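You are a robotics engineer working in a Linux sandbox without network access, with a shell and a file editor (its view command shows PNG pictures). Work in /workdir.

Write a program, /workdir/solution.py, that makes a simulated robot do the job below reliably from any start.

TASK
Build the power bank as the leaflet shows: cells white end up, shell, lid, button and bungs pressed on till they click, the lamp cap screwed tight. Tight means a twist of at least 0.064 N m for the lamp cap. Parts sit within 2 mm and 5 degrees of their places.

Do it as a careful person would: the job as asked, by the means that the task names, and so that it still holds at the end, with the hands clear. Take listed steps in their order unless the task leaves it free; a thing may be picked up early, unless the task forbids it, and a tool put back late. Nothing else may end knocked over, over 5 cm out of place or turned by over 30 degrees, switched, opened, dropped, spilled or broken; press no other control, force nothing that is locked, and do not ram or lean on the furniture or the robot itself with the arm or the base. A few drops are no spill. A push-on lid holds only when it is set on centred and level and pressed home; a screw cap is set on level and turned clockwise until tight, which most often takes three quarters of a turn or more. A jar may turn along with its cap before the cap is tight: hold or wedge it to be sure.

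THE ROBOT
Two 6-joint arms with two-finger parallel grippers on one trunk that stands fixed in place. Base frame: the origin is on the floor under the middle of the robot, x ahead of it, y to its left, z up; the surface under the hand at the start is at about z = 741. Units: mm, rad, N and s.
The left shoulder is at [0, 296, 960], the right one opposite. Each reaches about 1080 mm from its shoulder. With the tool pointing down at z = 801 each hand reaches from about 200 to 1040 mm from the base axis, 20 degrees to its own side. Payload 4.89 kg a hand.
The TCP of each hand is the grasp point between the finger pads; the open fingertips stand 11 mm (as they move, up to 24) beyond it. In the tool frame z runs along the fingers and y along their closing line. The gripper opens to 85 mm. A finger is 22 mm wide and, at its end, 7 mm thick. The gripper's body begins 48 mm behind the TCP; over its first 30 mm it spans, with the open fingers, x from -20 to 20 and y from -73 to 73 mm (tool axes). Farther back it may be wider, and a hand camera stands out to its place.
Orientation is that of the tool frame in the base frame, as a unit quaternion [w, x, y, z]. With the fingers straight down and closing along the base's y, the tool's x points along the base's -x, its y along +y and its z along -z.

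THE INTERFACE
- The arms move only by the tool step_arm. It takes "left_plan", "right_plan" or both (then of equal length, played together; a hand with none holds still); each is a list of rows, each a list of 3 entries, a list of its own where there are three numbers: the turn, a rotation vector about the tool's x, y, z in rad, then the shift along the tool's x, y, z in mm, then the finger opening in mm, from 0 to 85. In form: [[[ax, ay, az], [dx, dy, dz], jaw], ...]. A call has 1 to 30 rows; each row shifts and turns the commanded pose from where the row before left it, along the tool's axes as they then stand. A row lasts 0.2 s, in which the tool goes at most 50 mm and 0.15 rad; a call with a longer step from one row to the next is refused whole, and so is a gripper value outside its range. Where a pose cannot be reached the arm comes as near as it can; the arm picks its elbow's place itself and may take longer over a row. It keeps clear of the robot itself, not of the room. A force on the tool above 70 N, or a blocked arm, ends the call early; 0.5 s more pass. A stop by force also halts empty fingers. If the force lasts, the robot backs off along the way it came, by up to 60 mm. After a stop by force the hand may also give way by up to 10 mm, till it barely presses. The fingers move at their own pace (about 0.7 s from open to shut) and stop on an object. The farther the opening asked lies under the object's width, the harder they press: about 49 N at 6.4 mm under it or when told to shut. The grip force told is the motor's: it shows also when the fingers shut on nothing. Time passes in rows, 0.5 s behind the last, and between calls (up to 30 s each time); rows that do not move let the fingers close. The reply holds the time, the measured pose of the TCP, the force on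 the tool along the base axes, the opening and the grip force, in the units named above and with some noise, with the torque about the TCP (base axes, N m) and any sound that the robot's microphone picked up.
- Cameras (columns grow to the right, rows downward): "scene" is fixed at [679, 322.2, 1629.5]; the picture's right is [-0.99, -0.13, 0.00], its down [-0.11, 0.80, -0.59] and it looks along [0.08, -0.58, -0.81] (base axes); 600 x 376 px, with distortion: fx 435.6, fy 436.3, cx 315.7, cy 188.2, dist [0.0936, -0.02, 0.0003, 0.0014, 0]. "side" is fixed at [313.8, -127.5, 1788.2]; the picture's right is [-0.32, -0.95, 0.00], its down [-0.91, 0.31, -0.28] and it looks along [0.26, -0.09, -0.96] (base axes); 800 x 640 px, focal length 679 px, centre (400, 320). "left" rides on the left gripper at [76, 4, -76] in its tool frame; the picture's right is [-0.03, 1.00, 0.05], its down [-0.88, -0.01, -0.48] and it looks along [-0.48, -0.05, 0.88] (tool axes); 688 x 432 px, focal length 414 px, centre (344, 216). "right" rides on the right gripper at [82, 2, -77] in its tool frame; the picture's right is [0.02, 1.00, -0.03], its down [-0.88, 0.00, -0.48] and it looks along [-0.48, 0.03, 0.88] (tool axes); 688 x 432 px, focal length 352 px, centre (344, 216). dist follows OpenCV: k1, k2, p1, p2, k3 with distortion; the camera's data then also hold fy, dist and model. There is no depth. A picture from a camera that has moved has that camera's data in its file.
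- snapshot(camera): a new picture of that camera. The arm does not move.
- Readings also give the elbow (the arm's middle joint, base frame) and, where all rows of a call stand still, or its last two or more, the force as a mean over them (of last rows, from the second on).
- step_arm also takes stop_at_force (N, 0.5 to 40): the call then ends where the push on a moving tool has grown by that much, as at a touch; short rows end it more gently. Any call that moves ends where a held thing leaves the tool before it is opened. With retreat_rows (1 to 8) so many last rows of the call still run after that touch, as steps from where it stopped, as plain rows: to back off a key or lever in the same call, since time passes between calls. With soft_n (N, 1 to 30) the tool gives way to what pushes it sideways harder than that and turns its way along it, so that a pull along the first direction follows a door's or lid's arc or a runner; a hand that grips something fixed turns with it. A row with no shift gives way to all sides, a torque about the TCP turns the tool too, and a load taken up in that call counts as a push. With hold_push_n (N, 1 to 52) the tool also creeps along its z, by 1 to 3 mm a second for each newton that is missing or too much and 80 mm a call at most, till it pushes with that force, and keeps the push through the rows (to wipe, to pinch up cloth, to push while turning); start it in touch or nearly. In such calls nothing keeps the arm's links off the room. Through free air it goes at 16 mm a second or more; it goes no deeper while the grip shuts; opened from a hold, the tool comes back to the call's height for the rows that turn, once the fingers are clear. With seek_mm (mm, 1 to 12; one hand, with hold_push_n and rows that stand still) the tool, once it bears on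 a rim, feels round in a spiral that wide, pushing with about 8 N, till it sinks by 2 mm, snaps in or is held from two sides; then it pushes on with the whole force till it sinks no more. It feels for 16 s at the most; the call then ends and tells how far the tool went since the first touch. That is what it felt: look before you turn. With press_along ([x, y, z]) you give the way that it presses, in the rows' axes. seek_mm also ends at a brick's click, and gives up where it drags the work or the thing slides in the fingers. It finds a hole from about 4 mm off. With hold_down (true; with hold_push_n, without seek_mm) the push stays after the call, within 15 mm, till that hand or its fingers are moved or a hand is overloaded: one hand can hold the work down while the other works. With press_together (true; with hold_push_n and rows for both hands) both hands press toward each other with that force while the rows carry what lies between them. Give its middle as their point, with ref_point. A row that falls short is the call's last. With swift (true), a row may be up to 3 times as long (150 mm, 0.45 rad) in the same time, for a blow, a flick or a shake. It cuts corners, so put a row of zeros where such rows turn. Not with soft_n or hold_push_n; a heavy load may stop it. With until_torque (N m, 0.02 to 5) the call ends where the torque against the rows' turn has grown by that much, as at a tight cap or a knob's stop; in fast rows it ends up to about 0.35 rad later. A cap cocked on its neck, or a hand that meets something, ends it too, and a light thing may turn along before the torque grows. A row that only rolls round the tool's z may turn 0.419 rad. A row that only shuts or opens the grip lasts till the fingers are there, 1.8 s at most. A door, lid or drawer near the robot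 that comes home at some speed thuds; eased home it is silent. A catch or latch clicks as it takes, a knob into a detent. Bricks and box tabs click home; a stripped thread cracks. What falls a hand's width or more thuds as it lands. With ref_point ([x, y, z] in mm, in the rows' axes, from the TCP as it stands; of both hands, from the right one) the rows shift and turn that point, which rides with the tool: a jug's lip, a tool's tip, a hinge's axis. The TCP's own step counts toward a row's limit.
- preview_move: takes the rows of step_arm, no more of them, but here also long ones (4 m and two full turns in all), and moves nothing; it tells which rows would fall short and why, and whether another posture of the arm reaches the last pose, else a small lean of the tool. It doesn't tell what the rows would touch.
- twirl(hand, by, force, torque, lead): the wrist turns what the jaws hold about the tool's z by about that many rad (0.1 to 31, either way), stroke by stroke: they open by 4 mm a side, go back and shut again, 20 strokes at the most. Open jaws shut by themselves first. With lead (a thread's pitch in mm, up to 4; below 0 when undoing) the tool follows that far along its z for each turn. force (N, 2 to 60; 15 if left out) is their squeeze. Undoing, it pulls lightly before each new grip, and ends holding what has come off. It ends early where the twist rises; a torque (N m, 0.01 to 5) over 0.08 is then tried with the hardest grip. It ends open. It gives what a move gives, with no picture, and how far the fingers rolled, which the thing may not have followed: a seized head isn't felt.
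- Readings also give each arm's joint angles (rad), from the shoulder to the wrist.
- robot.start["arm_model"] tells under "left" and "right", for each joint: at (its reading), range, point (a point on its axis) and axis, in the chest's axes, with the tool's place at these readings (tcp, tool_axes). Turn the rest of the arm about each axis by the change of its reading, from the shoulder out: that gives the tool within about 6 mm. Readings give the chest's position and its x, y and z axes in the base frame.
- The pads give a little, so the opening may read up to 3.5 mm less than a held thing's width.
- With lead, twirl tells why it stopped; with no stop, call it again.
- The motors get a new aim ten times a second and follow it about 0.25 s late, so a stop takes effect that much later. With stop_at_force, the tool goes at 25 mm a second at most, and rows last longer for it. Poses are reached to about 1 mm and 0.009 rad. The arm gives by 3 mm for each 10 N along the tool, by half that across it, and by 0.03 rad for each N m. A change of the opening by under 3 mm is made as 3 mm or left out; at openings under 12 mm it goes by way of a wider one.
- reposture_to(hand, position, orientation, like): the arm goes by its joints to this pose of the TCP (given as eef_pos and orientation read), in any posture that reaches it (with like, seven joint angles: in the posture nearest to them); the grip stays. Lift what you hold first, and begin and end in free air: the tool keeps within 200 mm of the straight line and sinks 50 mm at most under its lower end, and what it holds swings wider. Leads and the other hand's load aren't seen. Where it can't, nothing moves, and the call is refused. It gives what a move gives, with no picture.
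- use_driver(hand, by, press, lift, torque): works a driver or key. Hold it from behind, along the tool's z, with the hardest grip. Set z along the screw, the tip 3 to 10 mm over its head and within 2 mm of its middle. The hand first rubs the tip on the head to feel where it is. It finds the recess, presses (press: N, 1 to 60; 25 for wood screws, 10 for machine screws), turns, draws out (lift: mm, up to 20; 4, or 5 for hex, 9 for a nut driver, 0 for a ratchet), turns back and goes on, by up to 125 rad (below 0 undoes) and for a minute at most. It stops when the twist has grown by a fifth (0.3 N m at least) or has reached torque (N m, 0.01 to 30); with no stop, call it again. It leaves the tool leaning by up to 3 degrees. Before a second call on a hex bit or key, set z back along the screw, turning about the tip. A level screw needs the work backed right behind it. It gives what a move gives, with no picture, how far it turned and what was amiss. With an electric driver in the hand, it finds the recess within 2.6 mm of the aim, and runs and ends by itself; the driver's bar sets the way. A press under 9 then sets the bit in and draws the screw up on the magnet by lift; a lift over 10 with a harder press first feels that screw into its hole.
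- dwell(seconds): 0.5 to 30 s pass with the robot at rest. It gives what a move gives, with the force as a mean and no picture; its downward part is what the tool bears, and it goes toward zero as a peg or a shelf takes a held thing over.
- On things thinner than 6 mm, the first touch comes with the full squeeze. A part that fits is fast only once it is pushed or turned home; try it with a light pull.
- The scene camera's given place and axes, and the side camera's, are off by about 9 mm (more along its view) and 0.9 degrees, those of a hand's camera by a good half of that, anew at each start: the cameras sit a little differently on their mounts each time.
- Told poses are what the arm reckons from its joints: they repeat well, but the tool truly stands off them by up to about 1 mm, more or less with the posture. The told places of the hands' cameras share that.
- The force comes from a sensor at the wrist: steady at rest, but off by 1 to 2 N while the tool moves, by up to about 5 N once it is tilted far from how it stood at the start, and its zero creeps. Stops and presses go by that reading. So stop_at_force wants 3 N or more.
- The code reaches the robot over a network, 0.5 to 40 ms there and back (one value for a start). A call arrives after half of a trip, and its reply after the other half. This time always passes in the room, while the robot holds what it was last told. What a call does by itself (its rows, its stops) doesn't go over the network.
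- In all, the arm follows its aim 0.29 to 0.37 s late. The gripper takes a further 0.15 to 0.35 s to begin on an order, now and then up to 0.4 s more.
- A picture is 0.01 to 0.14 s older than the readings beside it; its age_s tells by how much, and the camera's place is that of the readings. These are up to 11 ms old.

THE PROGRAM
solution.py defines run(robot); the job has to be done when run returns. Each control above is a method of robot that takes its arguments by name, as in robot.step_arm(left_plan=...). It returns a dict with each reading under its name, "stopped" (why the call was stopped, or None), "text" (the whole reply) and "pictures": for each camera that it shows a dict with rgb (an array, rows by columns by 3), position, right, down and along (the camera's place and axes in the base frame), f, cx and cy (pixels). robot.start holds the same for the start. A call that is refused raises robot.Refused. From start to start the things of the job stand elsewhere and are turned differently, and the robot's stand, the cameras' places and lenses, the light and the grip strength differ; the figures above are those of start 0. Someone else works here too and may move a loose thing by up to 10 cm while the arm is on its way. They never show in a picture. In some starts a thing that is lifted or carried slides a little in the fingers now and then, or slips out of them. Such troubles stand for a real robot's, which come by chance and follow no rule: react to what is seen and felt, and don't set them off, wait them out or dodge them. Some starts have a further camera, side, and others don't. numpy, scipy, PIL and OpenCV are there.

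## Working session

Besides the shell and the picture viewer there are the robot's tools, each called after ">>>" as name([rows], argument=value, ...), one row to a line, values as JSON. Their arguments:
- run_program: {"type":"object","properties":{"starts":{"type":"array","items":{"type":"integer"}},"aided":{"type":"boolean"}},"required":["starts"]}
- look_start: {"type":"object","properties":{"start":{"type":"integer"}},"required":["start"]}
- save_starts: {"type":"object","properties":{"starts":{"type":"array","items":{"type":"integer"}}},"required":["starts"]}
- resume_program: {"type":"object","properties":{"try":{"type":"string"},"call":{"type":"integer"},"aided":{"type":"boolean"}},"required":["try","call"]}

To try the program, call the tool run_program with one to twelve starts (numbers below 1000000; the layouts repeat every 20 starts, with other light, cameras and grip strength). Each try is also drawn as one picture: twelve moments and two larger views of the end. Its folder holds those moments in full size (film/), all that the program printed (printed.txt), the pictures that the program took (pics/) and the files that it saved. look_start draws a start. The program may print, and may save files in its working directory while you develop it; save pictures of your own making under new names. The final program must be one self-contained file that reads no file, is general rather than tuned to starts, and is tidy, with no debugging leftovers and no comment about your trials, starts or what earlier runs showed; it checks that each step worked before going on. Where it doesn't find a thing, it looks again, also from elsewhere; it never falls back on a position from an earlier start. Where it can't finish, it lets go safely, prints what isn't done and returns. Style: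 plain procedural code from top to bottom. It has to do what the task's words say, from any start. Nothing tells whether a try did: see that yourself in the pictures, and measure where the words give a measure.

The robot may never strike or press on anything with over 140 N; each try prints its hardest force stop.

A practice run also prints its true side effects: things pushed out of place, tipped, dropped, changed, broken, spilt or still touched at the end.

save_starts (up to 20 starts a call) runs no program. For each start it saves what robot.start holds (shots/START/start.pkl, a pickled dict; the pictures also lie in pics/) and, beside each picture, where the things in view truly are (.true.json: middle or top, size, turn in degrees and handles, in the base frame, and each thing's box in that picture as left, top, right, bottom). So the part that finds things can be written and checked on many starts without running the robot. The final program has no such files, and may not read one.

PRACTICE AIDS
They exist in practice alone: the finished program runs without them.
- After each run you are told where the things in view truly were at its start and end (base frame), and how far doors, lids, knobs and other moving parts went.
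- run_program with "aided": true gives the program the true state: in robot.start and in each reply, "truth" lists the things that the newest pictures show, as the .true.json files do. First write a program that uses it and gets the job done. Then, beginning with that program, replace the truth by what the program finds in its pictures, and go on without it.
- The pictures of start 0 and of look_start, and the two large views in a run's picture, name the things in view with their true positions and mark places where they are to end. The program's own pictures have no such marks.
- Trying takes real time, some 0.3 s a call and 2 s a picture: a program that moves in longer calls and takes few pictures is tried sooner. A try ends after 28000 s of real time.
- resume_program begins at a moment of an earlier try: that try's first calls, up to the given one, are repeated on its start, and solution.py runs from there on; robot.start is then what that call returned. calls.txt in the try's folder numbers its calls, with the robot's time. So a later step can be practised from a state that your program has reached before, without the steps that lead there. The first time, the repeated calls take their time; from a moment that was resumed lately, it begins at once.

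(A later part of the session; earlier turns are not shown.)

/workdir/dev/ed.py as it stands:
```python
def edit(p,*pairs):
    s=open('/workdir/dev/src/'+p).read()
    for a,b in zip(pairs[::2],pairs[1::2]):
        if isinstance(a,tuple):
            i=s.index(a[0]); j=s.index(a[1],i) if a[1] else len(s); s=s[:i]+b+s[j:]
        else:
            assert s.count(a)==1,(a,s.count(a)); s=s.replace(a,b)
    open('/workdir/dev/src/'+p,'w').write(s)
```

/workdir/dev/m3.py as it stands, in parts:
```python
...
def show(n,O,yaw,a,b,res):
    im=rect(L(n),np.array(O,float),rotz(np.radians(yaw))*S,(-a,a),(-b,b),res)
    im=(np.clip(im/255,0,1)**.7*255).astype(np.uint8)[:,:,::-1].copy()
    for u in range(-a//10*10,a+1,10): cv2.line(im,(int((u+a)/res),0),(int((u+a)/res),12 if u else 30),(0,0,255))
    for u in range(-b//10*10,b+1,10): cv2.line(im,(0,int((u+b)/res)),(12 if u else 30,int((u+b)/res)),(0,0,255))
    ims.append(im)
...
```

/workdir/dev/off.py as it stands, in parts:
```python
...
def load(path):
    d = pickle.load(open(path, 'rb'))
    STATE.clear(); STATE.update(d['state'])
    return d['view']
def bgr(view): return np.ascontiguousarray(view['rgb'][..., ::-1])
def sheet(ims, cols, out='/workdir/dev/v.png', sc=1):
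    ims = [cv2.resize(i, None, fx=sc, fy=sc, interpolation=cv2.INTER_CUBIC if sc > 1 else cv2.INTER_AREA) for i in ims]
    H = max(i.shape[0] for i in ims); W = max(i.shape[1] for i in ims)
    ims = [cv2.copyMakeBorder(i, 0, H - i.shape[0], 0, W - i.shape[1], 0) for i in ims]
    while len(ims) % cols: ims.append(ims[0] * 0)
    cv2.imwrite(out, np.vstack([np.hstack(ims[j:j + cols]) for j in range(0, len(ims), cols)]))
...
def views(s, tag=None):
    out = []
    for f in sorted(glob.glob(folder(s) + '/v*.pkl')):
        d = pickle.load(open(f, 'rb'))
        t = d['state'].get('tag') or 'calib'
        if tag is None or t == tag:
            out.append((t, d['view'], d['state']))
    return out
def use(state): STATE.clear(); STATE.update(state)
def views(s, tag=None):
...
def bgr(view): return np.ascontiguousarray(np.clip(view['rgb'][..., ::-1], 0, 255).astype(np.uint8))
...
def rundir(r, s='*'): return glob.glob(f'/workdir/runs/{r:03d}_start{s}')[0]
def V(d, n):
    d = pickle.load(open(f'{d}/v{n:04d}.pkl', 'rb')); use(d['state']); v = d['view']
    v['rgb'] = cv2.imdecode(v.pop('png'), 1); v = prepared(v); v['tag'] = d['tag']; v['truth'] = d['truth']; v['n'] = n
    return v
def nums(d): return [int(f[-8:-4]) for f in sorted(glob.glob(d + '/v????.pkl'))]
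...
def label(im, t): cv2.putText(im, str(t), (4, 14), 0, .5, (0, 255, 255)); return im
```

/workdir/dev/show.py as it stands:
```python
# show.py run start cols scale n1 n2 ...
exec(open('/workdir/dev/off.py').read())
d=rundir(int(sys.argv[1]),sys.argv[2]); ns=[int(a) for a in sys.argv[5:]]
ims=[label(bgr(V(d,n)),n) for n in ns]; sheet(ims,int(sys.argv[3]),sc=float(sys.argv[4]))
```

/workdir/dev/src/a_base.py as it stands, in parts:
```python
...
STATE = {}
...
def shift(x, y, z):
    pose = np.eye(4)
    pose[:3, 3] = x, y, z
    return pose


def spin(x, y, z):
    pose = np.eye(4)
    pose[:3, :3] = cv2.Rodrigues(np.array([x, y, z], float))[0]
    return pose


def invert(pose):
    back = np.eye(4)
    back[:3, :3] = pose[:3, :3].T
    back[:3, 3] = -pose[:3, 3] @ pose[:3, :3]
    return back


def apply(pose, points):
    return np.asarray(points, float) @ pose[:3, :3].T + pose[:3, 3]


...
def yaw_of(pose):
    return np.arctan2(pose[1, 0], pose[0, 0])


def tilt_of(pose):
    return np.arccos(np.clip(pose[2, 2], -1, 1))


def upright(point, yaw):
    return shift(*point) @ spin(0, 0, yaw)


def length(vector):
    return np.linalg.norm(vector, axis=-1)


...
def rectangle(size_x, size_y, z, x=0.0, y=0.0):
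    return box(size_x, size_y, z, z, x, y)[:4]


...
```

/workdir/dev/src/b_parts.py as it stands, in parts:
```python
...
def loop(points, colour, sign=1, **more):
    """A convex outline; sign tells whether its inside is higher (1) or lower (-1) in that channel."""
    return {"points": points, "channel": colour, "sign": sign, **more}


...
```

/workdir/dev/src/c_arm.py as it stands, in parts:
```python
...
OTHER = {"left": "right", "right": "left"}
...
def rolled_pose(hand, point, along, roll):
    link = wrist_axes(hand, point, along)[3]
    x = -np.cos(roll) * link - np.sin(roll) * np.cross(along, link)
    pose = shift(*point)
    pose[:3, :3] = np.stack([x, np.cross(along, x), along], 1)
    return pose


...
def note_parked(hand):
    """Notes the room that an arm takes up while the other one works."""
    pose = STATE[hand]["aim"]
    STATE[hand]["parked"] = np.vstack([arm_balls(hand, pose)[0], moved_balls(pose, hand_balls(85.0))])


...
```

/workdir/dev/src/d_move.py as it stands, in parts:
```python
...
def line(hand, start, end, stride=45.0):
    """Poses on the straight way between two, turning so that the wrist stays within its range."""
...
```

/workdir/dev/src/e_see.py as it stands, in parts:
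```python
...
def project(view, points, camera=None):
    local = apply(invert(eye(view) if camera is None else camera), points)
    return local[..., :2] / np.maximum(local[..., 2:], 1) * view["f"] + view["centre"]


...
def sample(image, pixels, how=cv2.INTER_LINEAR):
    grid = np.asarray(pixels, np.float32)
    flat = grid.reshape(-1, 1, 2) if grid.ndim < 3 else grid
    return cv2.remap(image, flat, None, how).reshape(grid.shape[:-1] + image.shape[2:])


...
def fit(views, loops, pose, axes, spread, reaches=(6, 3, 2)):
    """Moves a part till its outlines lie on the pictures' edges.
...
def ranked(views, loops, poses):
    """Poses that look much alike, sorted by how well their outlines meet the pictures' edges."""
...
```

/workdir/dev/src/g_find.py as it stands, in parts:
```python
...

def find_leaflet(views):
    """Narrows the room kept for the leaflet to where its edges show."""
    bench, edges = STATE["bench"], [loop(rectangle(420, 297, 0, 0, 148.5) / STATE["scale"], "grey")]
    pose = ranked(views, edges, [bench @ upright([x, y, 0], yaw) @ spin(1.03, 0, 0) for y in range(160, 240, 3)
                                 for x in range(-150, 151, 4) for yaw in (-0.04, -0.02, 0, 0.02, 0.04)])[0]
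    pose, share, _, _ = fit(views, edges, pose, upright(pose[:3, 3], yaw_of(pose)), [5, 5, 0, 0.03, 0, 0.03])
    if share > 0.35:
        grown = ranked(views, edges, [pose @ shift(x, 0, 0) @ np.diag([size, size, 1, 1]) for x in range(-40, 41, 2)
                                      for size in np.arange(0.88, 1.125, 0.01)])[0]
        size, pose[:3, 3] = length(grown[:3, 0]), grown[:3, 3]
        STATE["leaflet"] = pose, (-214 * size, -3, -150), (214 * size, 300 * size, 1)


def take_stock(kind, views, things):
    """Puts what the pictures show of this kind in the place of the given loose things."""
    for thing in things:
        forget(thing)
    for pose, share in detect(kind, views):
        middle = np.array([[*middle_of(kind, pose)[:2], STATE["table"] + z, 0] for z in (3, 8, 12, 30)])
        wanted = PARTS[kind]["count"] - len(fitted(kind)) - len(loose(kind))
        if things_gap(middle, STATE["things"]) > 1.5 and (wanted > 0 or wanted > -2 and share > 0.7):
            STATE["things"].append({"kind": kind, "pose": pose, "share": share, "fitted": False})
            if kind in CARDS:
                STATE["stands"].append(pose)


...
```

```bash
cd /workdir/runs; for s in 83; do echo == $s; awk '/ cap right/{p=1} p' 028_start$s/notes.txt | cut -c1-130 | head -60; done
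```

```text
== 83
588 cap right 0 0 cost 0.55 share 0.96 [-0.5 -0.6  0.3  0.   0.   0. ] z -0.01
599 last look 0.96 0.92
600 grip -0.16 [0.1, -0.2, 0.6]
603 in hand 0.86 [ 0.  -0.2 -0.9 -0. ] 0.4 [ 1.9 -0.1 -5.5 12.1]
612 down 0 0 -0.74 None
612 in -0.74
613 twirl 14.99 None
614 twirl 4.45 the twist at the wrist rose to the torque asked for
620 SEEN cap 0.96 [ 0.3  0.9 -3.   0.   0.   0.5]
624 bung right 0.5 0 cost 5.48 share 1.0 [0.2 0.5 0.7 0.  0.  0.7] z 0.77
633 last look 1.0 1.0
634 grip 0.27 [-1.0, 0.0, 2.2]
637 in hand 1.0 [ 0.  -0.  -5.2 -0. ] 1.0 [-0.1 -0.  -4.2 -0.5]
641 down 0 0 6.66 None
644 in hand 1.0 [-0.  -0.   0.1  0. ] 1.0 [-0.2  0.   1.  -0.2]
648 down 0 0 6.56 None
654 down 0 1 6.76 None
661 down 0 -1 6.57 None
666 down 1 0 6.46 None
673 down -1 0 6.67 None
676 in hand 1.0 [-0.  -0.   0.1  0. ] 1.0 [-0.2  0.   1.  -0.1]
681 down 0 0 6.88 None
689 down 1 1 6.56 None
694 down -1 -1 7.07 None
704 down 1 -1 6.72 None
713 down -1 1 6.94 None
721 down 2.2 0 6.45 None
731 down -2.2 0 7.12 None
741 down 0 2.2 6.35 None
749 down 0 -2.2 6.45 None
750 TROUBLE the bung does not go in None None
```

```bash
cd /workdir/runs; grep -h "SEEN" 028_*/notes.txt | sort -k3,3 -s | awk '{k=$3; if(k!="cell"){ $1="";$2="";$3=""; if(k!=p) printf "\n%s:",k; printf "%s;",$0; p=k}}' | tr -s ' ' | sed 's/ -\?0\. / /g'; echo; grep -h "missing\|holder'" 028_*/notes.txt
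```

```text
board: 0.62 [ 0.2 -0.8 0. 0.6 -0.5]; 0.51 [ 0.5 0.6 -0.7 -1.7 -0.9]; 0.4 [ 1.2 0.3 -0.4 -4.3 -0.1]; 0.66 [ 0. 1.4 1. -0.1]; 0.56 [-0.1 0.2 -1. 3.9 -0.3]; 0.54 [ -0. -1.2 -1.6 -0.4]; 0.49 [-1.1 0.6 -2.9 0.4 0.2]; 0.47 [ 0.4 0.3 0.5 -3.9 0.1]; 0.55 [-0.3 -1.4 3.6 -0.6]; 0.53 [-0.2 0.1 -0.9 3.8 -0.4];
bung: 0.87 [-0.4 0.6 -0. -0.1]; 0.83 [-0.4 0.2 0.5 -0. -0.3]; 1.0 [-0.1 0.8 0. 0.5]; 0.98 [-1. 0.3 2.7 0. 0.2]; 1.0 [-0.5 -0.5 1.8 0. 0.3]; 1.0 [-0.4 -0.3 2.1 0. ]; 0.93 [-1.3 0.3 1.2 0. -0.9]; 0.91 [-0.5 -0.9 0.9 0. -0.5]; 0.88 [-0.5 -0.1 2.4 0. -0.6]; 0.96 [ 0.6 -0.7 3.5 0. -0.5]; 0.98 [-0.5 -0.4 1.5 0. -0.1]; 0.75 [ 0.3 -1.4 -0.3 0. 1.4]; 0.83 [ 0.2 -0.7 0.7 0. 1.7];
button: 0.9 [0.7 1.1 0.5 0. 0.1]; 0.73 [0.4 1.9 0.7 0. 0.4]; 0.88 [-0.4 0.4 0.4 0. 0.1]; 0.97 [-0.3 1.5 1. 0. ]; 0.88 [ 0.6 1.3 0.3 -0. -0.3]; 0.88 [-0.9 -0.3 0.1 0. -0.2]; 0.72 [-0.2 0.2 0.9 0. -0.1]; 0.7 [-0.5 0.8 0. 0.2]; 0.85 [-0.1 0.1 0. -0.1];
cap: 0.96 [ 0.3 0.9 -3. 0. 0.5]; 0.89 [ 0.3 1. -3.1 -0. -0.6]; 0.96 [-0.2 -0.4 -3. 0. 0.2]; 0.91 [ 0.1 0.7 -0.7 -0. -0.6]; 0.96 [ 0.6 0.4 -3.4 0. 0.7]; 0.96 [-0.2 0.7 1. 0. 0.5]; 0.96 [ 1.3 -0.8 -1.5 -0. 0.1]; 0.91 [-0.2 0.3 -1.4 0. ];
divider: 0.73 [ 0.7 -1. 0.2 0.2 -0.5]; 0.78 [ 0.1 0.5 -1.4 0.3 -0.7]; 0.6 [ 1. 0.2 -0.4 1.2 -0.3]; 0.8 [-0.2 0.5 1. -0.7 0.4]; 0.8 [ 0.2 -0.1 -1.2 -0.2 -0.1]; 0.72 [-0.3 0.3 -1.1 -0.1 -0.2]; 0.58 [-0.4 1. -1.9 0.2 0.1]; 0.68 [ 0.2 0.3 -0.3 -0.6 ]; 0.83 [-0. 0.1 -1.3 -2.4 -0.4]; 0.81 [ 0.1 -0.5 -0.7 3.3 -0.1];
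lid: 0.8 [ 0.8 -0.7 0. -0. ]; 0.88 [ 1.1 -1.1 0. 0.1]; 0.87 [-0.6 -0.3 -0.1 0. 0.4]; 0.87 [0.7 0.2 0.2 0. 0.2]; 0.83 [ 0.4 0.1 -0.8 0. -0.3]; 0.95 [-0.1 0.5 -0.4 0. 0.2]; 0.91 [ 0.1 -0.4 -0.6 -0. -0.6]; 0.95 [-0.3 0.1 -1.3 0. 0.3]; 0.84 [ 0.1 -0.5 -0.5 0. 0.5];
plate: 0.95 [-0.2 -0.4 -0.7 -0. -0.3]; 0.85 [ 0.7 -1.3 0. 0.1]; 0.98 [ 0.7 -0.1 -0.2 0. 0.1]; 0.94 [-0.1 -0.3 0.1 0. 0.3]; 0.98 [ 0.7 0.6 -0.6 0. 0.2]; 0.96 [ 0.6 -0.5 -0.9 0. -0.3]; 0.88 [ 0.9 0.2 -0.6 0. 0.3]; 0.87 [ 0.6 -0.4 -1.8 0. -0.2]; 0.97 [-0.4 -1.1 0. ]; 0.98 [ 0.4 -0.1 -0.8 0. ];
shell: 0.64 [-0.3 -0.3 -0.3 0. 0.3]; 0.66 [-0.1 -0.1 -1. 0. ]; 0.65 [ 0.6 0.4 -0.4 0. -0.6]; 0.67 [-0.3 -0.1 0. 0.6]; 0.79 [-0.7 0.2 -0.5 0. -0.2]; 0.64 [ 0.2 -0.2 -0.7 0. 0.6]; 0.66 [-0. -0.9 0. -0.8]; 0.78 [-0.4 -0.3 -1.2 0. 0.2]; 0.83 [-0.3 -0.6 -1. 0. 0.1];
spacer: 0.78 [-0. -0.5 0.3 0. -0.2]; 0.81 [-0.1 0.2 -0.4 -0. -0.1]; 0.7 [ 0.3 -0.2 0.3 0. 0.4]; 0.72 [-0.3 0.1 0.6 0. ]; 0.7 [0. 0.4 0.3 0. ]; 0.69 [-0.3 0.2 -0.4 0. 0.1]; 0.72 [ 0.3 0.1 0. 0.2]; 0.74 [ 0.4 0.2 -0.7 0. -0.1]; 0.63 [-0. -0.1 -0.1 0. -0.1]; 0.66 [ -0.1 0.4 -0. -0.4];
28 {'holder': 0} 0.96 736.71
28 {'holder': 0} 0.96 745.78
28 missing ['button']
40 {'holder': 0, 'button': 0} 0.93 738.95
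28 {'holder': 0} 0.94 739.42
28 {'holder': 0} 1.0 746.2
28 {'holder': 0} 1.02 739.87
28 {'holder': 0} 0.95 736.71
56 missing ['lid']
68 {'holder': 0, 'lid': 0} 1.08 749.78
28 {'holder': 0} 1.02 744.83
28 {'holder': 0} 0.99 736.35
28 missing ['cap']
40 {'holder': 0} 1.02 748.38
28 {'holder': 0} 1.05 740.2
```

```bash
cd /workdir/runs; for s in 86 87 89 90 92 93 95; do echo == $s; awk '/ cap right/{p=1} p; /SEEN cap/{p=0}' 028_start$s/notes.txt | grep -v "last look\|^[0-9]* in -\?[0-9]" | cut -c1-100; done; grep -h twirl 028_start92/log.txt 028_start89/log.txt 028_start86/log.txt| cut -c1-600
```

```text
== 86
505 cap right 0 0 cost 0.54 share 1.0 [ 0.9  0.1 -0.   0.   0.   0. ] z -0.52
510 grip 0.04 [-0.1, 0.1, 0.2]
513 in hand 0.75 [-0.   0.3 -0.2  0. ] 0.38 [ 4.4 -0.3 -7.6 13.4]
519 down 0 0 -1.53 None
520 twirl 14.99 None
521 twirl 5.08 the twist at the wrist rose to the torque asked for
527 SEEN cap 0.89 [ 0.3  1.  -3.1 -0.  -0.  -0.6]
== 87
519 cap right 0 0 cost 0.52 share 1.0 [ 0.6 -0.1 -0.1  0.   0.   0. ] z 0.14
524 grip -0.16 [-0.7, 0.5, 1.7]
527 in hand 0.72 [ 0.  -0.2  0.2 -0. ] 0.69 [-2.1 -0.4  3.5  3.1]
536 down 0 0 -0.67 None
537 twirl 14.99 None
538 twirl 4.7 the twist at the wrist rose to the torque asked for
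544 SEEN cap 0.96 [-0.2 -0.4 -3.   0.   0.   0.2]
== 89
452 cap right 0.25 0 cost 3.76 share 1.0 [ 0.9 -0.5  0.3  0.   0.   0. ] z 0.13
464 grip -0.04 [0.0, -0.6, 0.5]
468 in hand 0.69 [-0.  -0.2 -1.2  0. ] 0.82 [  3.7  -0.6  -2.9 -16.8]
471 down 0 0 -0.87 None
472 twirl 2.62 the grip shut on nothing
478 SEEN cap 0.91 [ 0.1  0.7 -0.7  0.  -0.  -0.6]
== 90
505 cap right 0.5 0 cost 7.45 share 1.0 [ 0.   0.2 -0.2  0.   0.   0. ] z -0.16
517 grip 0.04 [0.6, 1.0, 0.4]
520 in hand 0.73 [-0.   0.1  2.5 -0. ] 0.93 [ 0.5  0.1  2.5 -3.2]
526 set down [ 0.  -0.2 -2.7  0.3 -0.1  0.5]
530 cap right 0 0 cost 0.4 share 1.0 [-0.9  0.1 -0.1  0.   0.   0. ] z -0.08
542 grip 0.04 [0.0, 0.5, 0.2]
545 in hand 0.77 [-0.   0.1 -0.1 -0. ] 0.63 [-3.1  0.1  5.1  3.5]
549 down 0 0 -0.78 None
550 twirl 14.99 None
551 twirl 1.17 the twist at the wrist rose to the torque asked for
557 SEEN cap 0.96 [ 0.6  0.4 -3.4  0.   0.   0.7]
== 92
526 cap right -0.2 0 cost 2.6 share 0.96 [-0.4  0.6  0.   0.   0.   0. ] z -0.32
533 grip 0.08 [0.9, 0.7, 1.0]
536 in hand 0.9 [-0.   0.7  0.1  0. ] 0.86 [-0.2  0.6  0.3  0.3]
545 down 0 0 0.37 None
546 twirl 2.65 the grip shut on nothing
552 SEEN cap 0.96 [-0.2  0.7  1.   0.   0.   0.5]
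== 93
724 cap right -0.2 0 cost 1.87 share 0.96 [ 0.7  0.3 -0.   0.   0.   0. ] z -0.35
731 grip 0.09 [1.0, 0.6, 0.2]
734 in hand 0.76 [ 0.   0.1  0.3 -0. ] 0.7 [-0.2  0.2  0.5  0.2]
739 down 0 0 -0.92 None
740 twirl 3.21 the twist at the wrist rose to the torque asked for
746 SEEN cap 0.96 [ 1.3 -0.8 -1.5  0.  -0.   0.1]
== 95
579 cap right -0.2 0 cost 2.13 share 0.92 [-0.1  0.   0.   0.   0.   0. ] z -0.85
588 grip 0.01 [0.7, -0.9, 0.5]
591 in hand 0.81 [-0.   0.3  0.7 -0. ] 0.87 [0.6 0.4 0.1 0.9]
598 down 0 0 -0.36 None
599 twirl 6.95 the grip shut on nothing
605 SEEN cap 0.91 [-0.2  0.3 -1.4 -0.   0.  -0. ]
546 twirl r {'hand': 'right', 'by': 15.0, 'force': 25, 'torque': 0.16, 'lead': 1.0} 934.2 [692.4, 24.5, 872.2] F [-0.3, 0.1, 1.3] M [-0.1, 0.05, -0.02] o 0.0 48.2 heard: pop | fingers rolled: 2.653 | strokes: 4 | stopped: the grip shut on nothing
472 twirl r {'hand': 'right', 'by': 15.0, 'force': 25, 'torque': 0.16, 'lead': 1.0} 826.8 [644.3, -194.9, 885.3] F [-0.5, -0.3, 1.1] M [0.04, -0.07, -0.04] o 0.0 42.4 fingers rolled: 2.618 | strokes: 2 | stopped: the grip shut on nothing
520 twirl r {'hand': 'right', 'by': 15.0, 'force': 25, 'torque': 0.16, 'lead': 1.0} 936.3 [728.3, -281.6, 868.9] F [0.3, 0.3, 0.1] M [-0.06, 0.03, -0.03] o 40.3 0.0 fingers rolled: 14.992 | strokes: 6
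521 twirl r {'hand': 'right', 'by': 15.0, 'force': 25, 'torque': 0.16, 'lead': 1.0} 976.1 [728.6, -281.4, 869.7] F [0.3, 0.4, -0.2] M [-0.07, 0.04, -0.01] o 40.3 0.0 fingers rolled: 5.079 | strokes: 4 | stopped: the twist at the wrist rose to the torque asked for
```

```bash
cd /workdir/dev; python3 - <<'E'
exec(open('off.py').read())
d=rundir(28,92); n=nums(d)[-1]; v=V(d,n)
for t in v['truth']:
    if 'cell' not in t['name'] or 'spacer' in t['name']: print({k:t[k] for k in t if k not in('box',)})
E
```

```text
{'name': 'fibre divider', 'centre': [715.0, -47.0, 778.0], 'size': [2.0, 40.0, 59.0], 'yaw': -79.0, 'tilt': 3, 'foot_top_z': [748.0, 807.0]}
{'name': 'charging board', 'centre': [719.0, -63.0, 783.0], 'size': [8.0, 40.0, 70.0], 'yaw': -79.0, 'tilt': 4, 'foot_top_z': [748.0, 818.0]}
{'name': 'cell spacer', 'centre': [705.0, 4.0, 810.0], 'size': [95.0, 47.0, 15.0], 'yaw': -79.0, 'tilt': 0, 'foot_top_z': [803.0, 818.0]}
{'name': 'contact plate', 'centre': [706.0, 4.0, 817.0], 'size': [88.0, 38.0, 10.0], 'yaw': 101.0, 'tilt': 0, 'foot_top_z': [812.0, 822.0]}
{'name': 'case shell', 'centre': [709.0, -13.0, 788.0], 'size': [134.0, 52.0, 76.0], 'yaw': -79.0, 'tilt': 0, 'foot_top_z': [749.0, 826.0]}
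{'name': 'case lid', 'centre': [709.0, -12.0, 829.0], 'size': [134.0, 52.0, 16.0], 'yaw': -79.0, 'tilt': 1, 'foot_top_z': [820.0, 838.0]}
{'name': 'lamp cap', 'centre': [701.0, 27.0, 842.0], 'size': [27.0, 27.0, 14.0], 'yaw': -109.0, 'tilt': 1, 'foot_top_z': [835.0, 850.0]}
{'name': 'button cap', 'centre': [710.0, -17.0, 837.0], 'size': [14.0, 14.0, 10.0], 'yaw': 89.0, 'tilt': 1, 'foot_top_z': [833.0, 842.0]}
```

```bash
cd /workdir/dev; cat > z.py <<'E'
# z.py run start cols n:x,y,r ...   zoomed crops
exec(open('/workdir/dev/off.py').read())
d=rundir(int(sys.argv[1]),sys.argv[2]); ims=[]
for a in sys.argv[4:]:
    n,_,c=a.partition(':'); v=V(d,int(n)); im=bgr(v)
    if c:
        c=[float(q) for q in c.split(',')]
        if len(c)==4: c=[*project(v,np.array(c[:3])),c[3]]
        x,y,r=c; k=160/r; im=cv2.warpAffine(im,np.array([[k,0,-(x-r)*k],[0,k,-(y-r)*k]]),(320,320),flags=cv2.INTER_CUBIC)
    ims.append(label(im,n))
sheet(ims,int(sys.argv[3]))
E
ls ../runs/028_start83/v06[2-4]*; sed -n '/^63[3-9] /p;/^64[01] /p' ../runs/028_start83/log.txt | cut -c1-200; python3 show.py 28 83 2 0.8 624 633 637 644
```

```text
../runs/028_start83/v0620.pkl
../runs/028_start83/v0622.pkl
../runs/028_start83/v0624.pkl
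../runs/028_start83/v0633.pkl
../runs/028_start83/v0637.pkl
../runs/028_start83/v0644.pkl
634 step_ r  1054.5 [965.1, -454.7, 771.0] F [-1.0, 0.0, 2.2] M [0.07, -0.02, 0.03] o 11.2 49.0 
635 step_ r  1056.0 [965.0, -454.9, 796.0] F [-0.7, -0.3, 1.7] M [0.11, 0.01, 0.01] o 11.2 48.5 
636 step_ r  1062.1 [753.8, -228.4, 892.1] F [0.8, -0.6, -1.7] M [0.1, 0.2, -0.09] o 11.2 49.1 
638 step_ r  1063.5 [754.0, -228.1, 863.3] F [-1.7, -1.7, 1.4] M [0.1, 0.37, -0.09] o 11.6 48.4 
639 step_ r  1064.3 [754.0, -228.2, 863.1] F [-1.7, -1.7, 3.4] M [0.09, 0.38, -0.08] o 11.6 48.6 
640 step_ r  1065.1 [753.8, -228.3, 861.6] F [-0.7, -0.8, 2.0] M [0.06, 0.27, -0.08] o 11.6 48.4 
641 step_ r {'stop_at_force': 4} 1066.3 [753.8, -228.2, 861.6] F [-0.1, -0.4, -0.5] M [0.07, 0.28, -0.08] o 11.6 49.0 stopped in row 3 (right hand): the force on the tool changed by as much as was ask
```

View /workdir/dev/v.png

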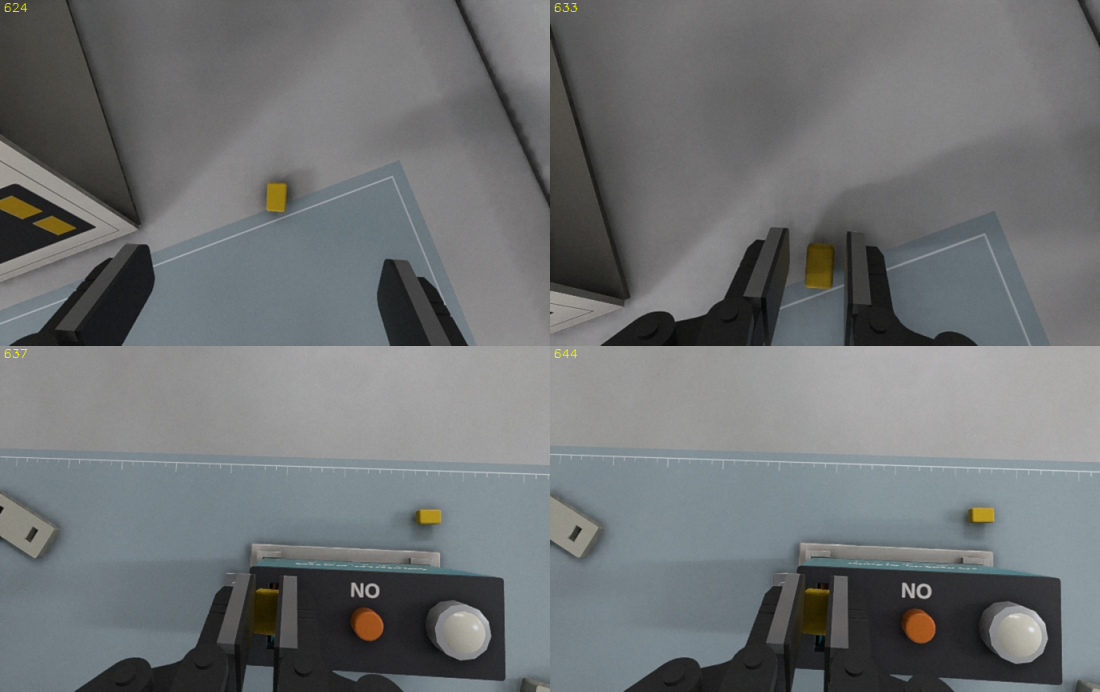

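```bash
cd /workdir/dev; cat > w.py <<'E'
exec(open('/workdir/dev/off.py').read())
def S(r,s,n=None):
    d=rundir(r,s); f=sorted(glob.glob(d+'/s????.pkl'))[-1] if n is None else f'{d}/s{n:04d}.pkl'
    use(pickle.load(open(f,'rb'))); STATE.setdefault('knocks',0); return int(f[-8:-4])
def B(p): return apply(invert(STATE['bench']),p).round()
def parked():
    for h in OTHER:
        STATE[h]['aim']=rolled_pose(h,np.array([370,450 if h=='left' else -170,1230.]),np.array([0,0,-1.]),0); note_parked(h)
E
python3 - <<'E'
exec(open('w.py').read())
for s,k in ((98,'cap'),(93,'bung'),(99,'shell')):
    n=S(28,s); L=STATE['leaflet']
    print(s,n,[(t['kind'],B(t['pose'][:3,3]),round(t['share'],2),round(length((t['pose'][:3,3]-STATE['right']['base'])[:2])),round(length((t['pose'][:3,3]-STATE['left']['base'])[:2]))) for t in STATE['things'] if not t['fitted']],'leaflet',B(L[0][:3,3]),L[1:],np.degrees(tilt_of(L[0])))
E
tail -12 ../runs/028_start99/notes.txt | cut -c1-150; grep -B3 -A3 TROUBLE ../runs/028_start92/notes.txt ../runs/028_start95/notes.txt -h | cut -c1-150
```

```text
98 548 [('cap', array([220., 218.,   1.]), np.float64(0.84), 847, 1266), ('bung', array([ -46., -139.,    0.]), np.float64(0.88), 585, 820), ('bung', array([ 219., -247.,    1.]), np.float64(0.82), 385, 939)] leaflet [ 27. 196.  -0.] ((np.float64(-199.02), -3, -150), (np.float64(199.02), np.float64(279.0), 1)) 59.99024739519825
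93 791 [('bung', array([24., 64.,  0.]), np.float64(0.53), 886, 898)] leaflet [ 12. 209.   0.] ((np.float64(-205.44000000000003), -3, -150), (np.float64(205.44000000000003), np.float64(288.0), 1)) 62.26937685189863
99 494 [('lid', array([ 130., -203.,    1.]), np.float64(0.88), 400, 922), ('cap', array([-27., -70.,   0.]), np.float64(0.98), 582, 906), ('button', array([197.,  46.,   0.]), np.float64(0.84), 637, 1140), ('bung', array([ 35., -79.,   0.]), np.float64(0.87), 548, 939), ('bung', array([231.,  -3.,   1.]), np.float64(0.73), 588, 1130)] leaflet [  4. 195.   0.] ((np.float64(-205.44), -3, -150), (np.float64(205.44), np.float64(288.0), 1)) 61.863328426455084
371 free [   4.14 -275.   -280.      6.01 -250.   -280.      8.62 -275.   -260.  ]
378 TROUBLE no free way for the left hand None None
393 free [   4.25 -275.   -280.      6.08 -250.   -280.      8.62 -275.   -260.  ]
401 TROUBLE no free way for the left hand None None
417 free [   4.15 -275.   -280.      6.   -250.   -280.      8.59 -275.   -260.  ]
425 TROUBLE no free way for the left hand None None
440 free [   3.99 -275.   -280.      5.95 -250.   -280.      8.57 -275.   -260.  ]
447 TROUBLE no free way for the left hand None None
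462 free [   4.12 -275.   -280.      6.11 -250.   -280.      8.66 -275.   -260.  ]
469 TROUBLE no free way for the left hand None None
487 free [   4.04 -275.   -280.      5.91 -250.   -280.      8.54 -275.   -260.  ]
494 TROUBLE no free way for the left hand None None
367 SEEN plate 0.96 [ 0.6 -0.5 -0.9  0.   0.  -0.3]
369 free [   0.14 -100.   -220.      0.22 -100.   -240.      0.25 -125.   -220.  ]
373 shell right 0 0 cost 15.59 share 0.0 [-0.6 -0.1 -0.4  0.   0.   0. ] z 23.99
373 TROUBLE the shell is not where it was seen None None
388 free [   0.14 -100.   -220.      0.22 -100.   -240.      0.25 -125.   -220.  ]
392 shell right 0 0 cost 15.61 share 0.78 [-0.8  0.9 -0.5 -0.  -0.1 -0. ] z 23.91
397 last look 0.78 0.5
--
361 spacer right 0 0 cost 1.09 share 0.92 [-0.  -0.1 -1.3  0.   0.   0. ] z -1.3
366 last look 0.92 0.0
367 grip -20.04 [0.1, 0.5, 2.0]
368 TROUBLE the fingers did not get the spacer None None
373 spacer right 0 0 cost 1.22 share 0.0 [0. 0. 0. 0. 0. 0.] z -1.3
373 TROUBLE the spacer is not where it was seen None None
378 spacer right 0 0 cost 1.15 share 0.91 [ 0.1 -0.1 -0.3  0.   0.  -0. ] z -0.81
389 last look 0.91 0.66
390 grip 0.06 [-0.4, -0.7, 0.5]
```

```bash
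cd /workdir/dev; python3 - <<'E'
exec(open('off.py').read())
ims=[]
for s in (98,93,99):
    im=cv2.imread(rundir(28,s)+'/film.png'); ims.append(im[600:,:640])
im=cv2.imread(sorted(glob.glob(rundir(28,93)+'/pics/*side*'))[0]) if glob.glob(rundir(28,93)+'/pics/*side*') else ims[0]*0
ims.append(cv2.resize(im,(500,400)))
sheet(ims,2)
E
```

```text
Traceback (most recent call last):
  File "<stdin>", line 6, in <module>
cv2.error: OpenCV(4.12.0) /io/opencv/modules/imgproc/src/resize.cpp:4208: error: (-215:Assertion failed) !ssize.empty() in function 'resize'
```

View /workdir/dev/v.png

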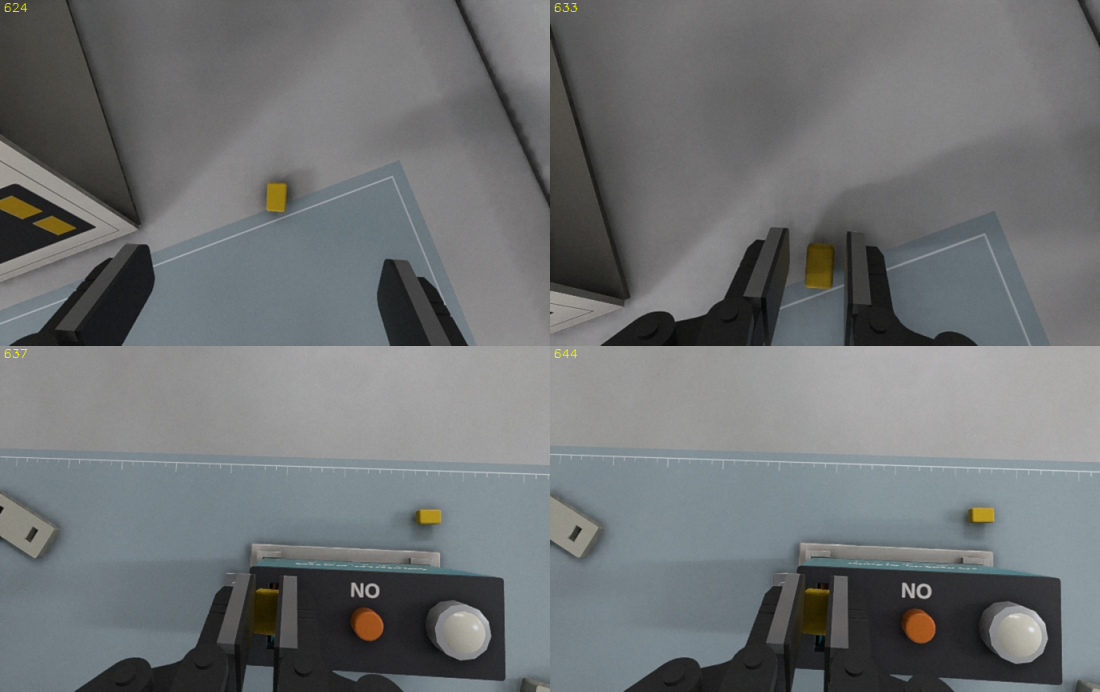

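```bash
cd /workdir/dev; python3 - <<'E'
exec(open('off.py').read())
ims=[]
for s in (98,93,99):
    im=cv2.imread(rundir(28,s)+'/film.png'); ims.append(im[600:,:640])
d=rundir(28,98)
best=min([V(d,n) for n in nums(d) if n<41],key=lambda v:length(project(v,np.array([901,-527,756.]))-v['centre']))
ims.append(bgr(best)[16:416,24:664])
sheet(ims,2)
E
```

```text
(no output)
```

View /workdir/dev/v.png

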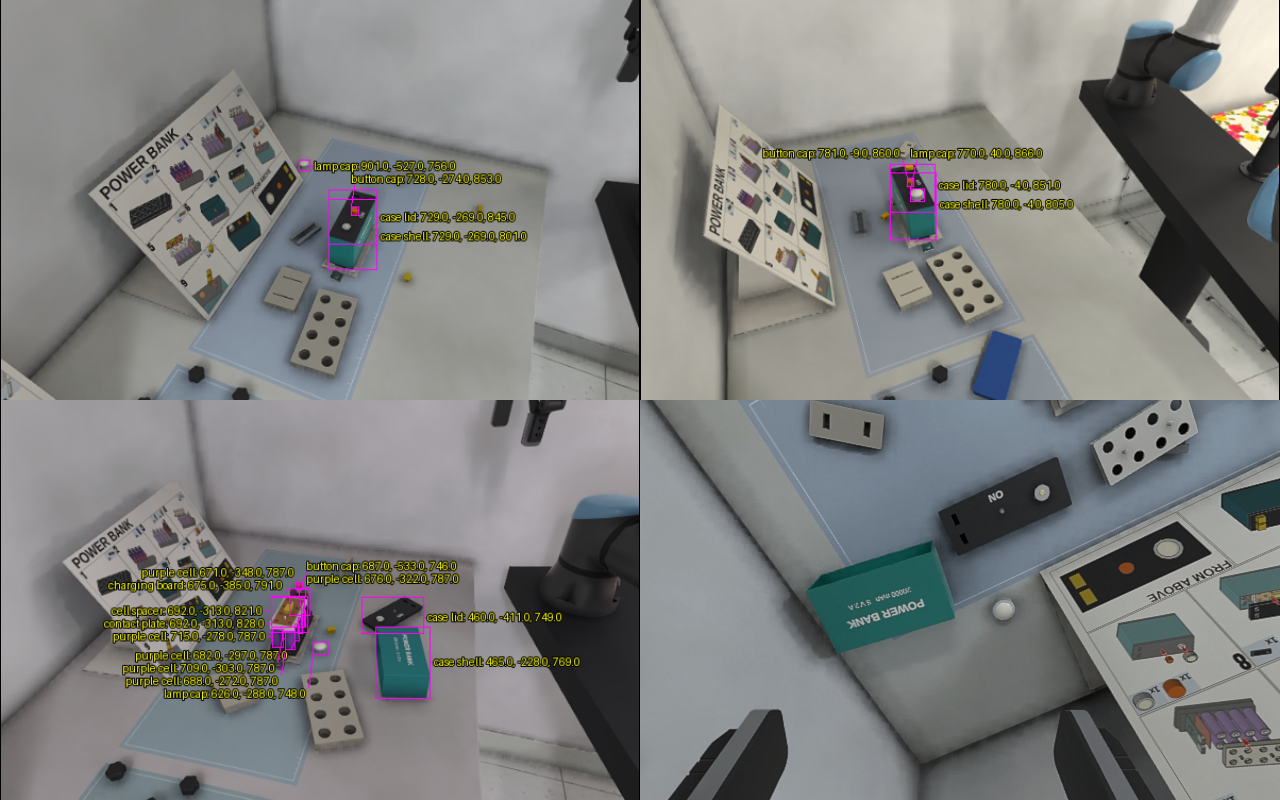

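```bash
cd /workdir/dev; grep -h -B3 -A3 slipped ../runs/028_start88/notes.txt ../runs/028_start96/notes.txt ../runs/028_start87/notes.txt | cut -c1-130; for s in 88 96 87; do grep -h -B2 "left the tool" ../runs/028_start$s/log.txt | cut -c1-110; done; python3 - <<'E'
exec(open('off.py').read())
import re
ims=[]
for r,s,p in ((28,88,(696,62,762)),(28,96,(682,172,773))):
    d=rundir(r,s); n0=int(re.search(r'(\d+) TROUBLE the cell slipped',open(d+'/notes.txt').read())[1])
    for n in [n for n in nums(d) if n>n0][:2]:
        v=V(d,n); x,y=project(v,np.array(p,float)); r_=80; k=2
        ims.append(label(cv2.warpAffine(bgr(v),np.array([[k,0,-(x-r_)*k],[0,k,-(y-r_)*k]]),(320,320),flags=cv2.INTER_CUBIC),n))
    print([t for t in v['truth'] if length(np.array(t['centre'])-p)<5])
sheet(ims,4)
E
```

```text
240 cell right 0 5.5 cost 2.01 share 0.9 [ 1.2  0.5 -0.9  0.   0.   0. ] z 4.32
251 last look 0.9 0.79
252 grip 0.32 [-0.2, 0.4, 0.7]
254 TROUBLE the cell slipped out of the fingers stopped in row 7 (right hand): the held thing left the tool; the commanded pose is
273 free [   0.03  -75.   -200.      0.1  -100.   -200.      0.1   -75.   -220.  ]
273 TROUBLE no hand gets at the cell None None
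275 free [   0.03  -75.   -200.      0.1  -100.   -200.      0.1   -75.   -220.  ]
--
109 cell right 0 5.5 cost 3.61 share 0.79 [0.5 0.1 0.4 0.  0.  0. ] z 4.29
120 last look 0.79 0.61
121 grip 0.29 [0.0, 0.0, 0.1]
123 TROUBLE the cell slipped out of the fingers stopped in row 5 (right hand): the held thing left the tool; the commanded pose is
131 cell right 0 5.5 cost 3.57 share 0.88 [-0.1  0.3  1.8  0.   0.   0. ] z 4.23
134 TROUBLE the fingers met something at the cell stopped in row 6 (right hand): the force on the tool changed by as much as was a
139 cell right 0 5.5 cost 3.57 share 0.88 [ 0.   0.2 -0.1  0.   0.   0. ] z 4.17
--
319 spacer right 0 0 cost 1.33 share 0.95 [ 0.3  0.6  0.1  0.   0.  -0. ] z 0.28
328 last look 0.95 0.6
329 grip -0.28 [-0.5, -0.2, 0.9]
331 TROUBLE the spacer slipped out of the fingers stopped in row 10 (right hand): the held thing left the tool; the commanded pose
352 spacer right 0 0 cost 1.11 share 0.95 [-0.2  0.2  0.6  0.   0.   0. ] z 0.7
357 last look 0.95 0.62
358 grip -0.28 [-0.7, 0.0, 1.5]
252 step_ r  417.9 [731.2, 100.8, 811.1] F [-0.2, 0.4, 0.7] M [-0.07, -0.04, 0.01] o 17.2 53.4 
253 step_ r  419.7 [731.0, 100.6, 836.1] F [-0.4, -0.2, -0.8] M [0.03, -0.05, -0.01] o 17.2 53.4 
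254 step_ r  421.8 [748.0, -10.0, 858.8] F [-0.8, -0.2, 0.5] M [0.03, -0.11, 0.0] o 0.0 43.6 stopped in row 7 
121 step_ r  210.7 [679.7, 179.9, 810.7] F [0.0, 0.0, 0.1] M [-0.06, -0.02, 0.02] o 18.1 53.4 
122 step_ r  212.4 [679.6, 180.2, 835.6] F [0.1, 0.4, -0.6] M [-0.07, 0.01, 0.0] o 18.1 53.3 
123 step_ r  213.8 [682.3, 175.0, 905.7] F [-0.1, 0.6, -0.2] M [-0.12, -0.01, 0.0] o 0.0 43.3 stopped in row 5
329 step_ r  555.2 [436.3, -189.9, 763.2] F [-0.5, -0.2, 0.9] M [0.04, -0.03, -0.01] o 45.1 49.4 
330 step_ r  556.9 [435.9, -190.0, 788.3] F [-0.8, 0.6, 0.0] M [-0.08, -0.12, -0.03] o 45.1 50.2 
331 step_ r  559.4 [473.2, -232.2, 814.4] F [-1.4, 0.6, 1.0] M [-0.09, -0.19, -0.02] o 25.2 0.1 stopped in row
[{'name': 'purple cell', 'centre': [696.0, 62.0, 762.0], 'size': [17.0, 17.0, 61.0], 'yaw': 42.0, 'tilt': 90, 'foot_top_z': [750.0, 774.0]}]
[{'name': 'purple cell', 'centre': [682.0, 172.0, 773.0], 'size': [18.0, 18.0, 64.0], 'yaw': 53.0, 'tilt': 18, 'foot_top_z': [740.0, 807.0]}]
```

View /workdir/dev/v.png

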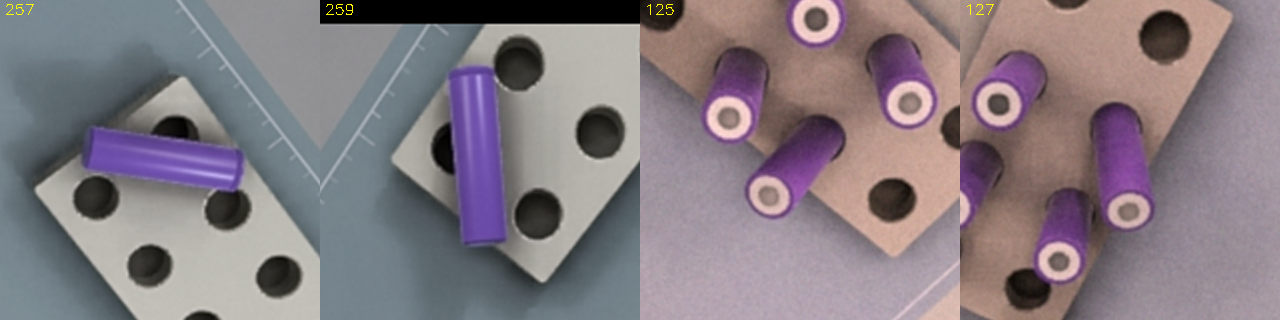

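```bash
cd /workdir/dev
python3 - <<'E'
exec(open('w.py').read())
for s in (83,86,87,88,89,90,92,93,95,96,98,99):
    S(28,s); L=STATE['leaflet']; print(s,B(L[0][:3,3])[:2],round(L[2][0]),round(np.degrees(tilt_of(L[0]))),end=' | ')
ims=[]
for s in (98,93):
    d=rundir(28,s); vs=[v for v in [V(d,n) for n in nums(d) if n<70] if 'survey' in v['tag']][:6]
    S(28,s); L=STATE['leaflet']
    for v in vs[1:4]:
        im=bgr(v); P=project(v,apply(L[0],[[L[1][0],0,0],[L[2][0],0,0],[L[2][0],L[2][1],0],[L[1][0],L[2][1],0]]))
        cv2.polylines(im,[P.astype(np.int32)],True,(0,0,255),2); ims.append(label(im,v['n']))
sheet(ims,3,sc=.62)
E
```

```text
83 [  0. 215.] 205 62 | 86 [-82. 210.] 208 61 | 87 [ -2. 185.] 214 62 | 88 [-24. 197.] 229 63 | 89 [ 37. 206.] 210 60 | 90 [-48. 189.] 216 62 | 92 [ 20. 203.] 225 62 | 93 [ 12. 209.] 205 62 | 95 [-24. 199.] 199 63 | 96 [ 17. 199.] 233 63 | 98 [ 27. 196.] 199 60 | 99 [  4. 195.] 205 62 | 
```

View /workdir/dev/v.png

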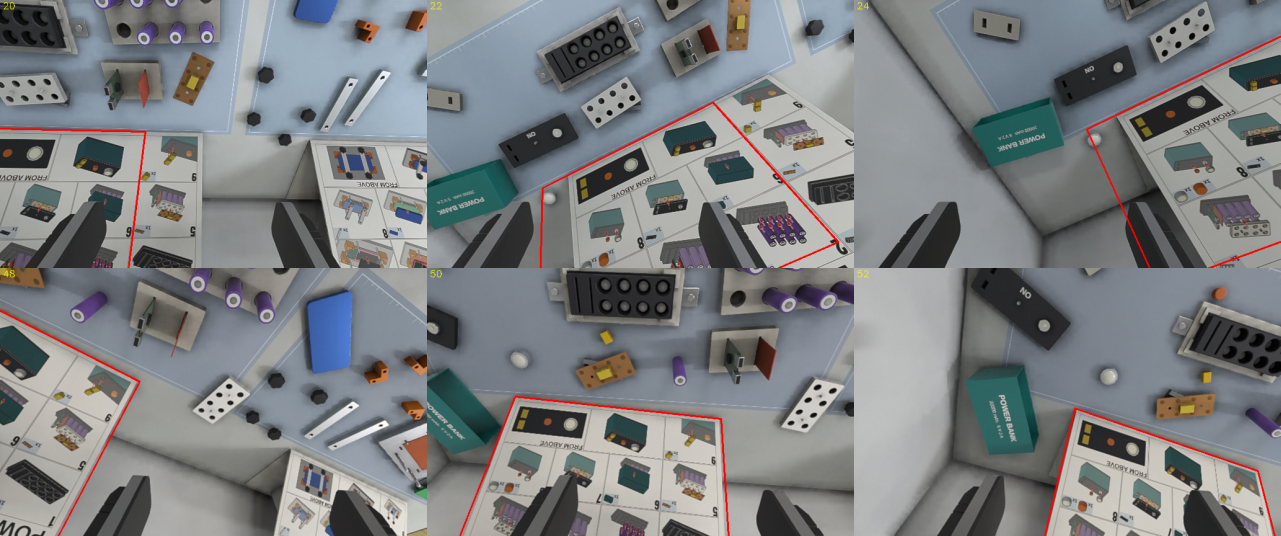

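```bash
cd /workdir/dev; cat > e1.py <<'E'
from ed import edit
edit('g_find.py', ("def find_leaflet", "def take_stock"), '''def find_leaflet(views):
    """Narrows the room kept for the leaflet to where its edges show."""
    def edges(size):
        return [loop(rectangle(420, 297, 0, 0, 148.5) * size / STATE["scale"], "grey")]

    pose = ranked(views, edges(1), [STATE["bench"] @ upright([0, y, 0], yaw) @ spin(1.08, 0, 0)
                                    for y in range(160, 240) for yaw in np.arange(-0.04, 0.041, 0.01)])[0]
    grown = ranked(views, edges(1), [pose @ shift(x, 0, 0) @ np.diag([size, size, 1, 1]) for x in range(-150, 151, 3)
                                     for size in np.arange(0.88, 1.125, 0.01)])[0]
    size, pose[:3, 3] = length(grown[:3, 0]), grown[:3, 3]
    pose, share, _, _ = fit(views, edges(size), pose, upright(pose[:3, 3], yaw_of(pose)), [5, 5, 0, 0.02, 0, 0.02])
    STATE["lshare"] = share
    if share > 0.6:
        STATE["leaflet"] = pose, (-212 * size, -3, -150), (212 * size, 300 * size, 1)


''')
E
python3 e1.py; cat >> w.py <<'E'
def surveys(old=True):
    for s in range(20,40) if old else []:
        vs=views(s,'survey'); use(vs[-1][2]); yield s,[v[1] for v in vs]
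    for d in sorted(glob.glob('/workdir/runs/02[68]_*')):
        vs=[]
        for n in nums(d):
            v=V(d,n)
            if 'survey' in v['tag']: vs.append(v)
            if len(vs)==6: break
        yield int(d.split('start')[1]),vs
E
python3 - <<'E'
exec(open('w.py').read())
ims=[]
for s,vs in surveys():
    find_leaflet(vs); L=STATE['leaflet']; print(s%20,B(L[0][:3,3])[:2],round(L[2][0]),round(np.degrees(tilt_of(L[0]))),'%.2f'%STATE['lshare'],end=' | ')
    if s<40:
        P=np.array([[[L[1][0]+x,y,0] for x in np.arange(-380,40,1.)] for y in np.arange(100,-10,-1.)])
        im=sample(bgr(vs[1]),project(vs[1],apply(L[0],P))); im=np.ascontiguousarray(im); cv2.line(im,(280,0),(280,110),(0,0,255)); ims.append(label(im,s))
sheet(ims,4,sc=.7)
E
```

```text
0 [-18. 184.] 187 62 0.80 | 1 [ 45. 189.] 210 60 0.81 | 2 [ -5. 188.] 229 62 0.93 | 3 [ -1. 214.] 204 64 0.90 | 4 [  7. 203.] 204 63 0.91 | 5 [  3. 185.] 212 60 0.73 | 6 [-64. 210.] 187 61 1.00 | 7 [ -1. 186.] 210 63 0.75 | 8 [ 17. 195.] 187 62 0.74 | 9 [ 34. 209.] 210 62 0.80 | 10 [-21. 186.] 187 61 0.92 | 11 [  4. 202.] 208 62 0.98 | 12 [ 20. 202.] 223 61 0.93 | 13 [ 14. 208.] 204 61 1.00 | 14 [-19. 193.] 187 63 0.85 | 15 [-23. 199.] 199 62 0.77 | 16 [  5. 199.] 216 61 0.72 | 17 [-19. 192.] 208 62 0.77 | 18 [-24. 194.] 187 61 0.68 | 19 [  3. 193.] 204 61 0.79 | 0 [-27. 183.] 197 62 0.71 | 2 [ -5. 187.] 229 62 0.88 | 5 [  1. 215.] 201 62 0.89 | 11 [-11. 205.] 223 63 0.68 | 14 [-49. 189.] 216 61 0.66 | 17 [-19. 191.] 208 62 0.77 | 3 [ -0. 215.] 204 62 0.92 | 6 [-83. 210.] 206 62 0.89 | 7 [ -2. 185.] 212 62 0.86 | 8 [-23. 197.] 227 63 0.76 | 9 [ 37. 206.] 208 61 0.78 | 10 [-48. 189.] 214 63 0.89 | 12 [ 19. 203.] 223 62 0.85 | 13 [ 14. 209.] 204 62 0.74 | 15 [-24. 199.] 199 60 0.70 | 16 [ 17. 199.] 231 64 0.69 |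 18 [-64. 194.] 229 62 0.82 | 19 [  3. 195.] 204 63 0.81 | 
```

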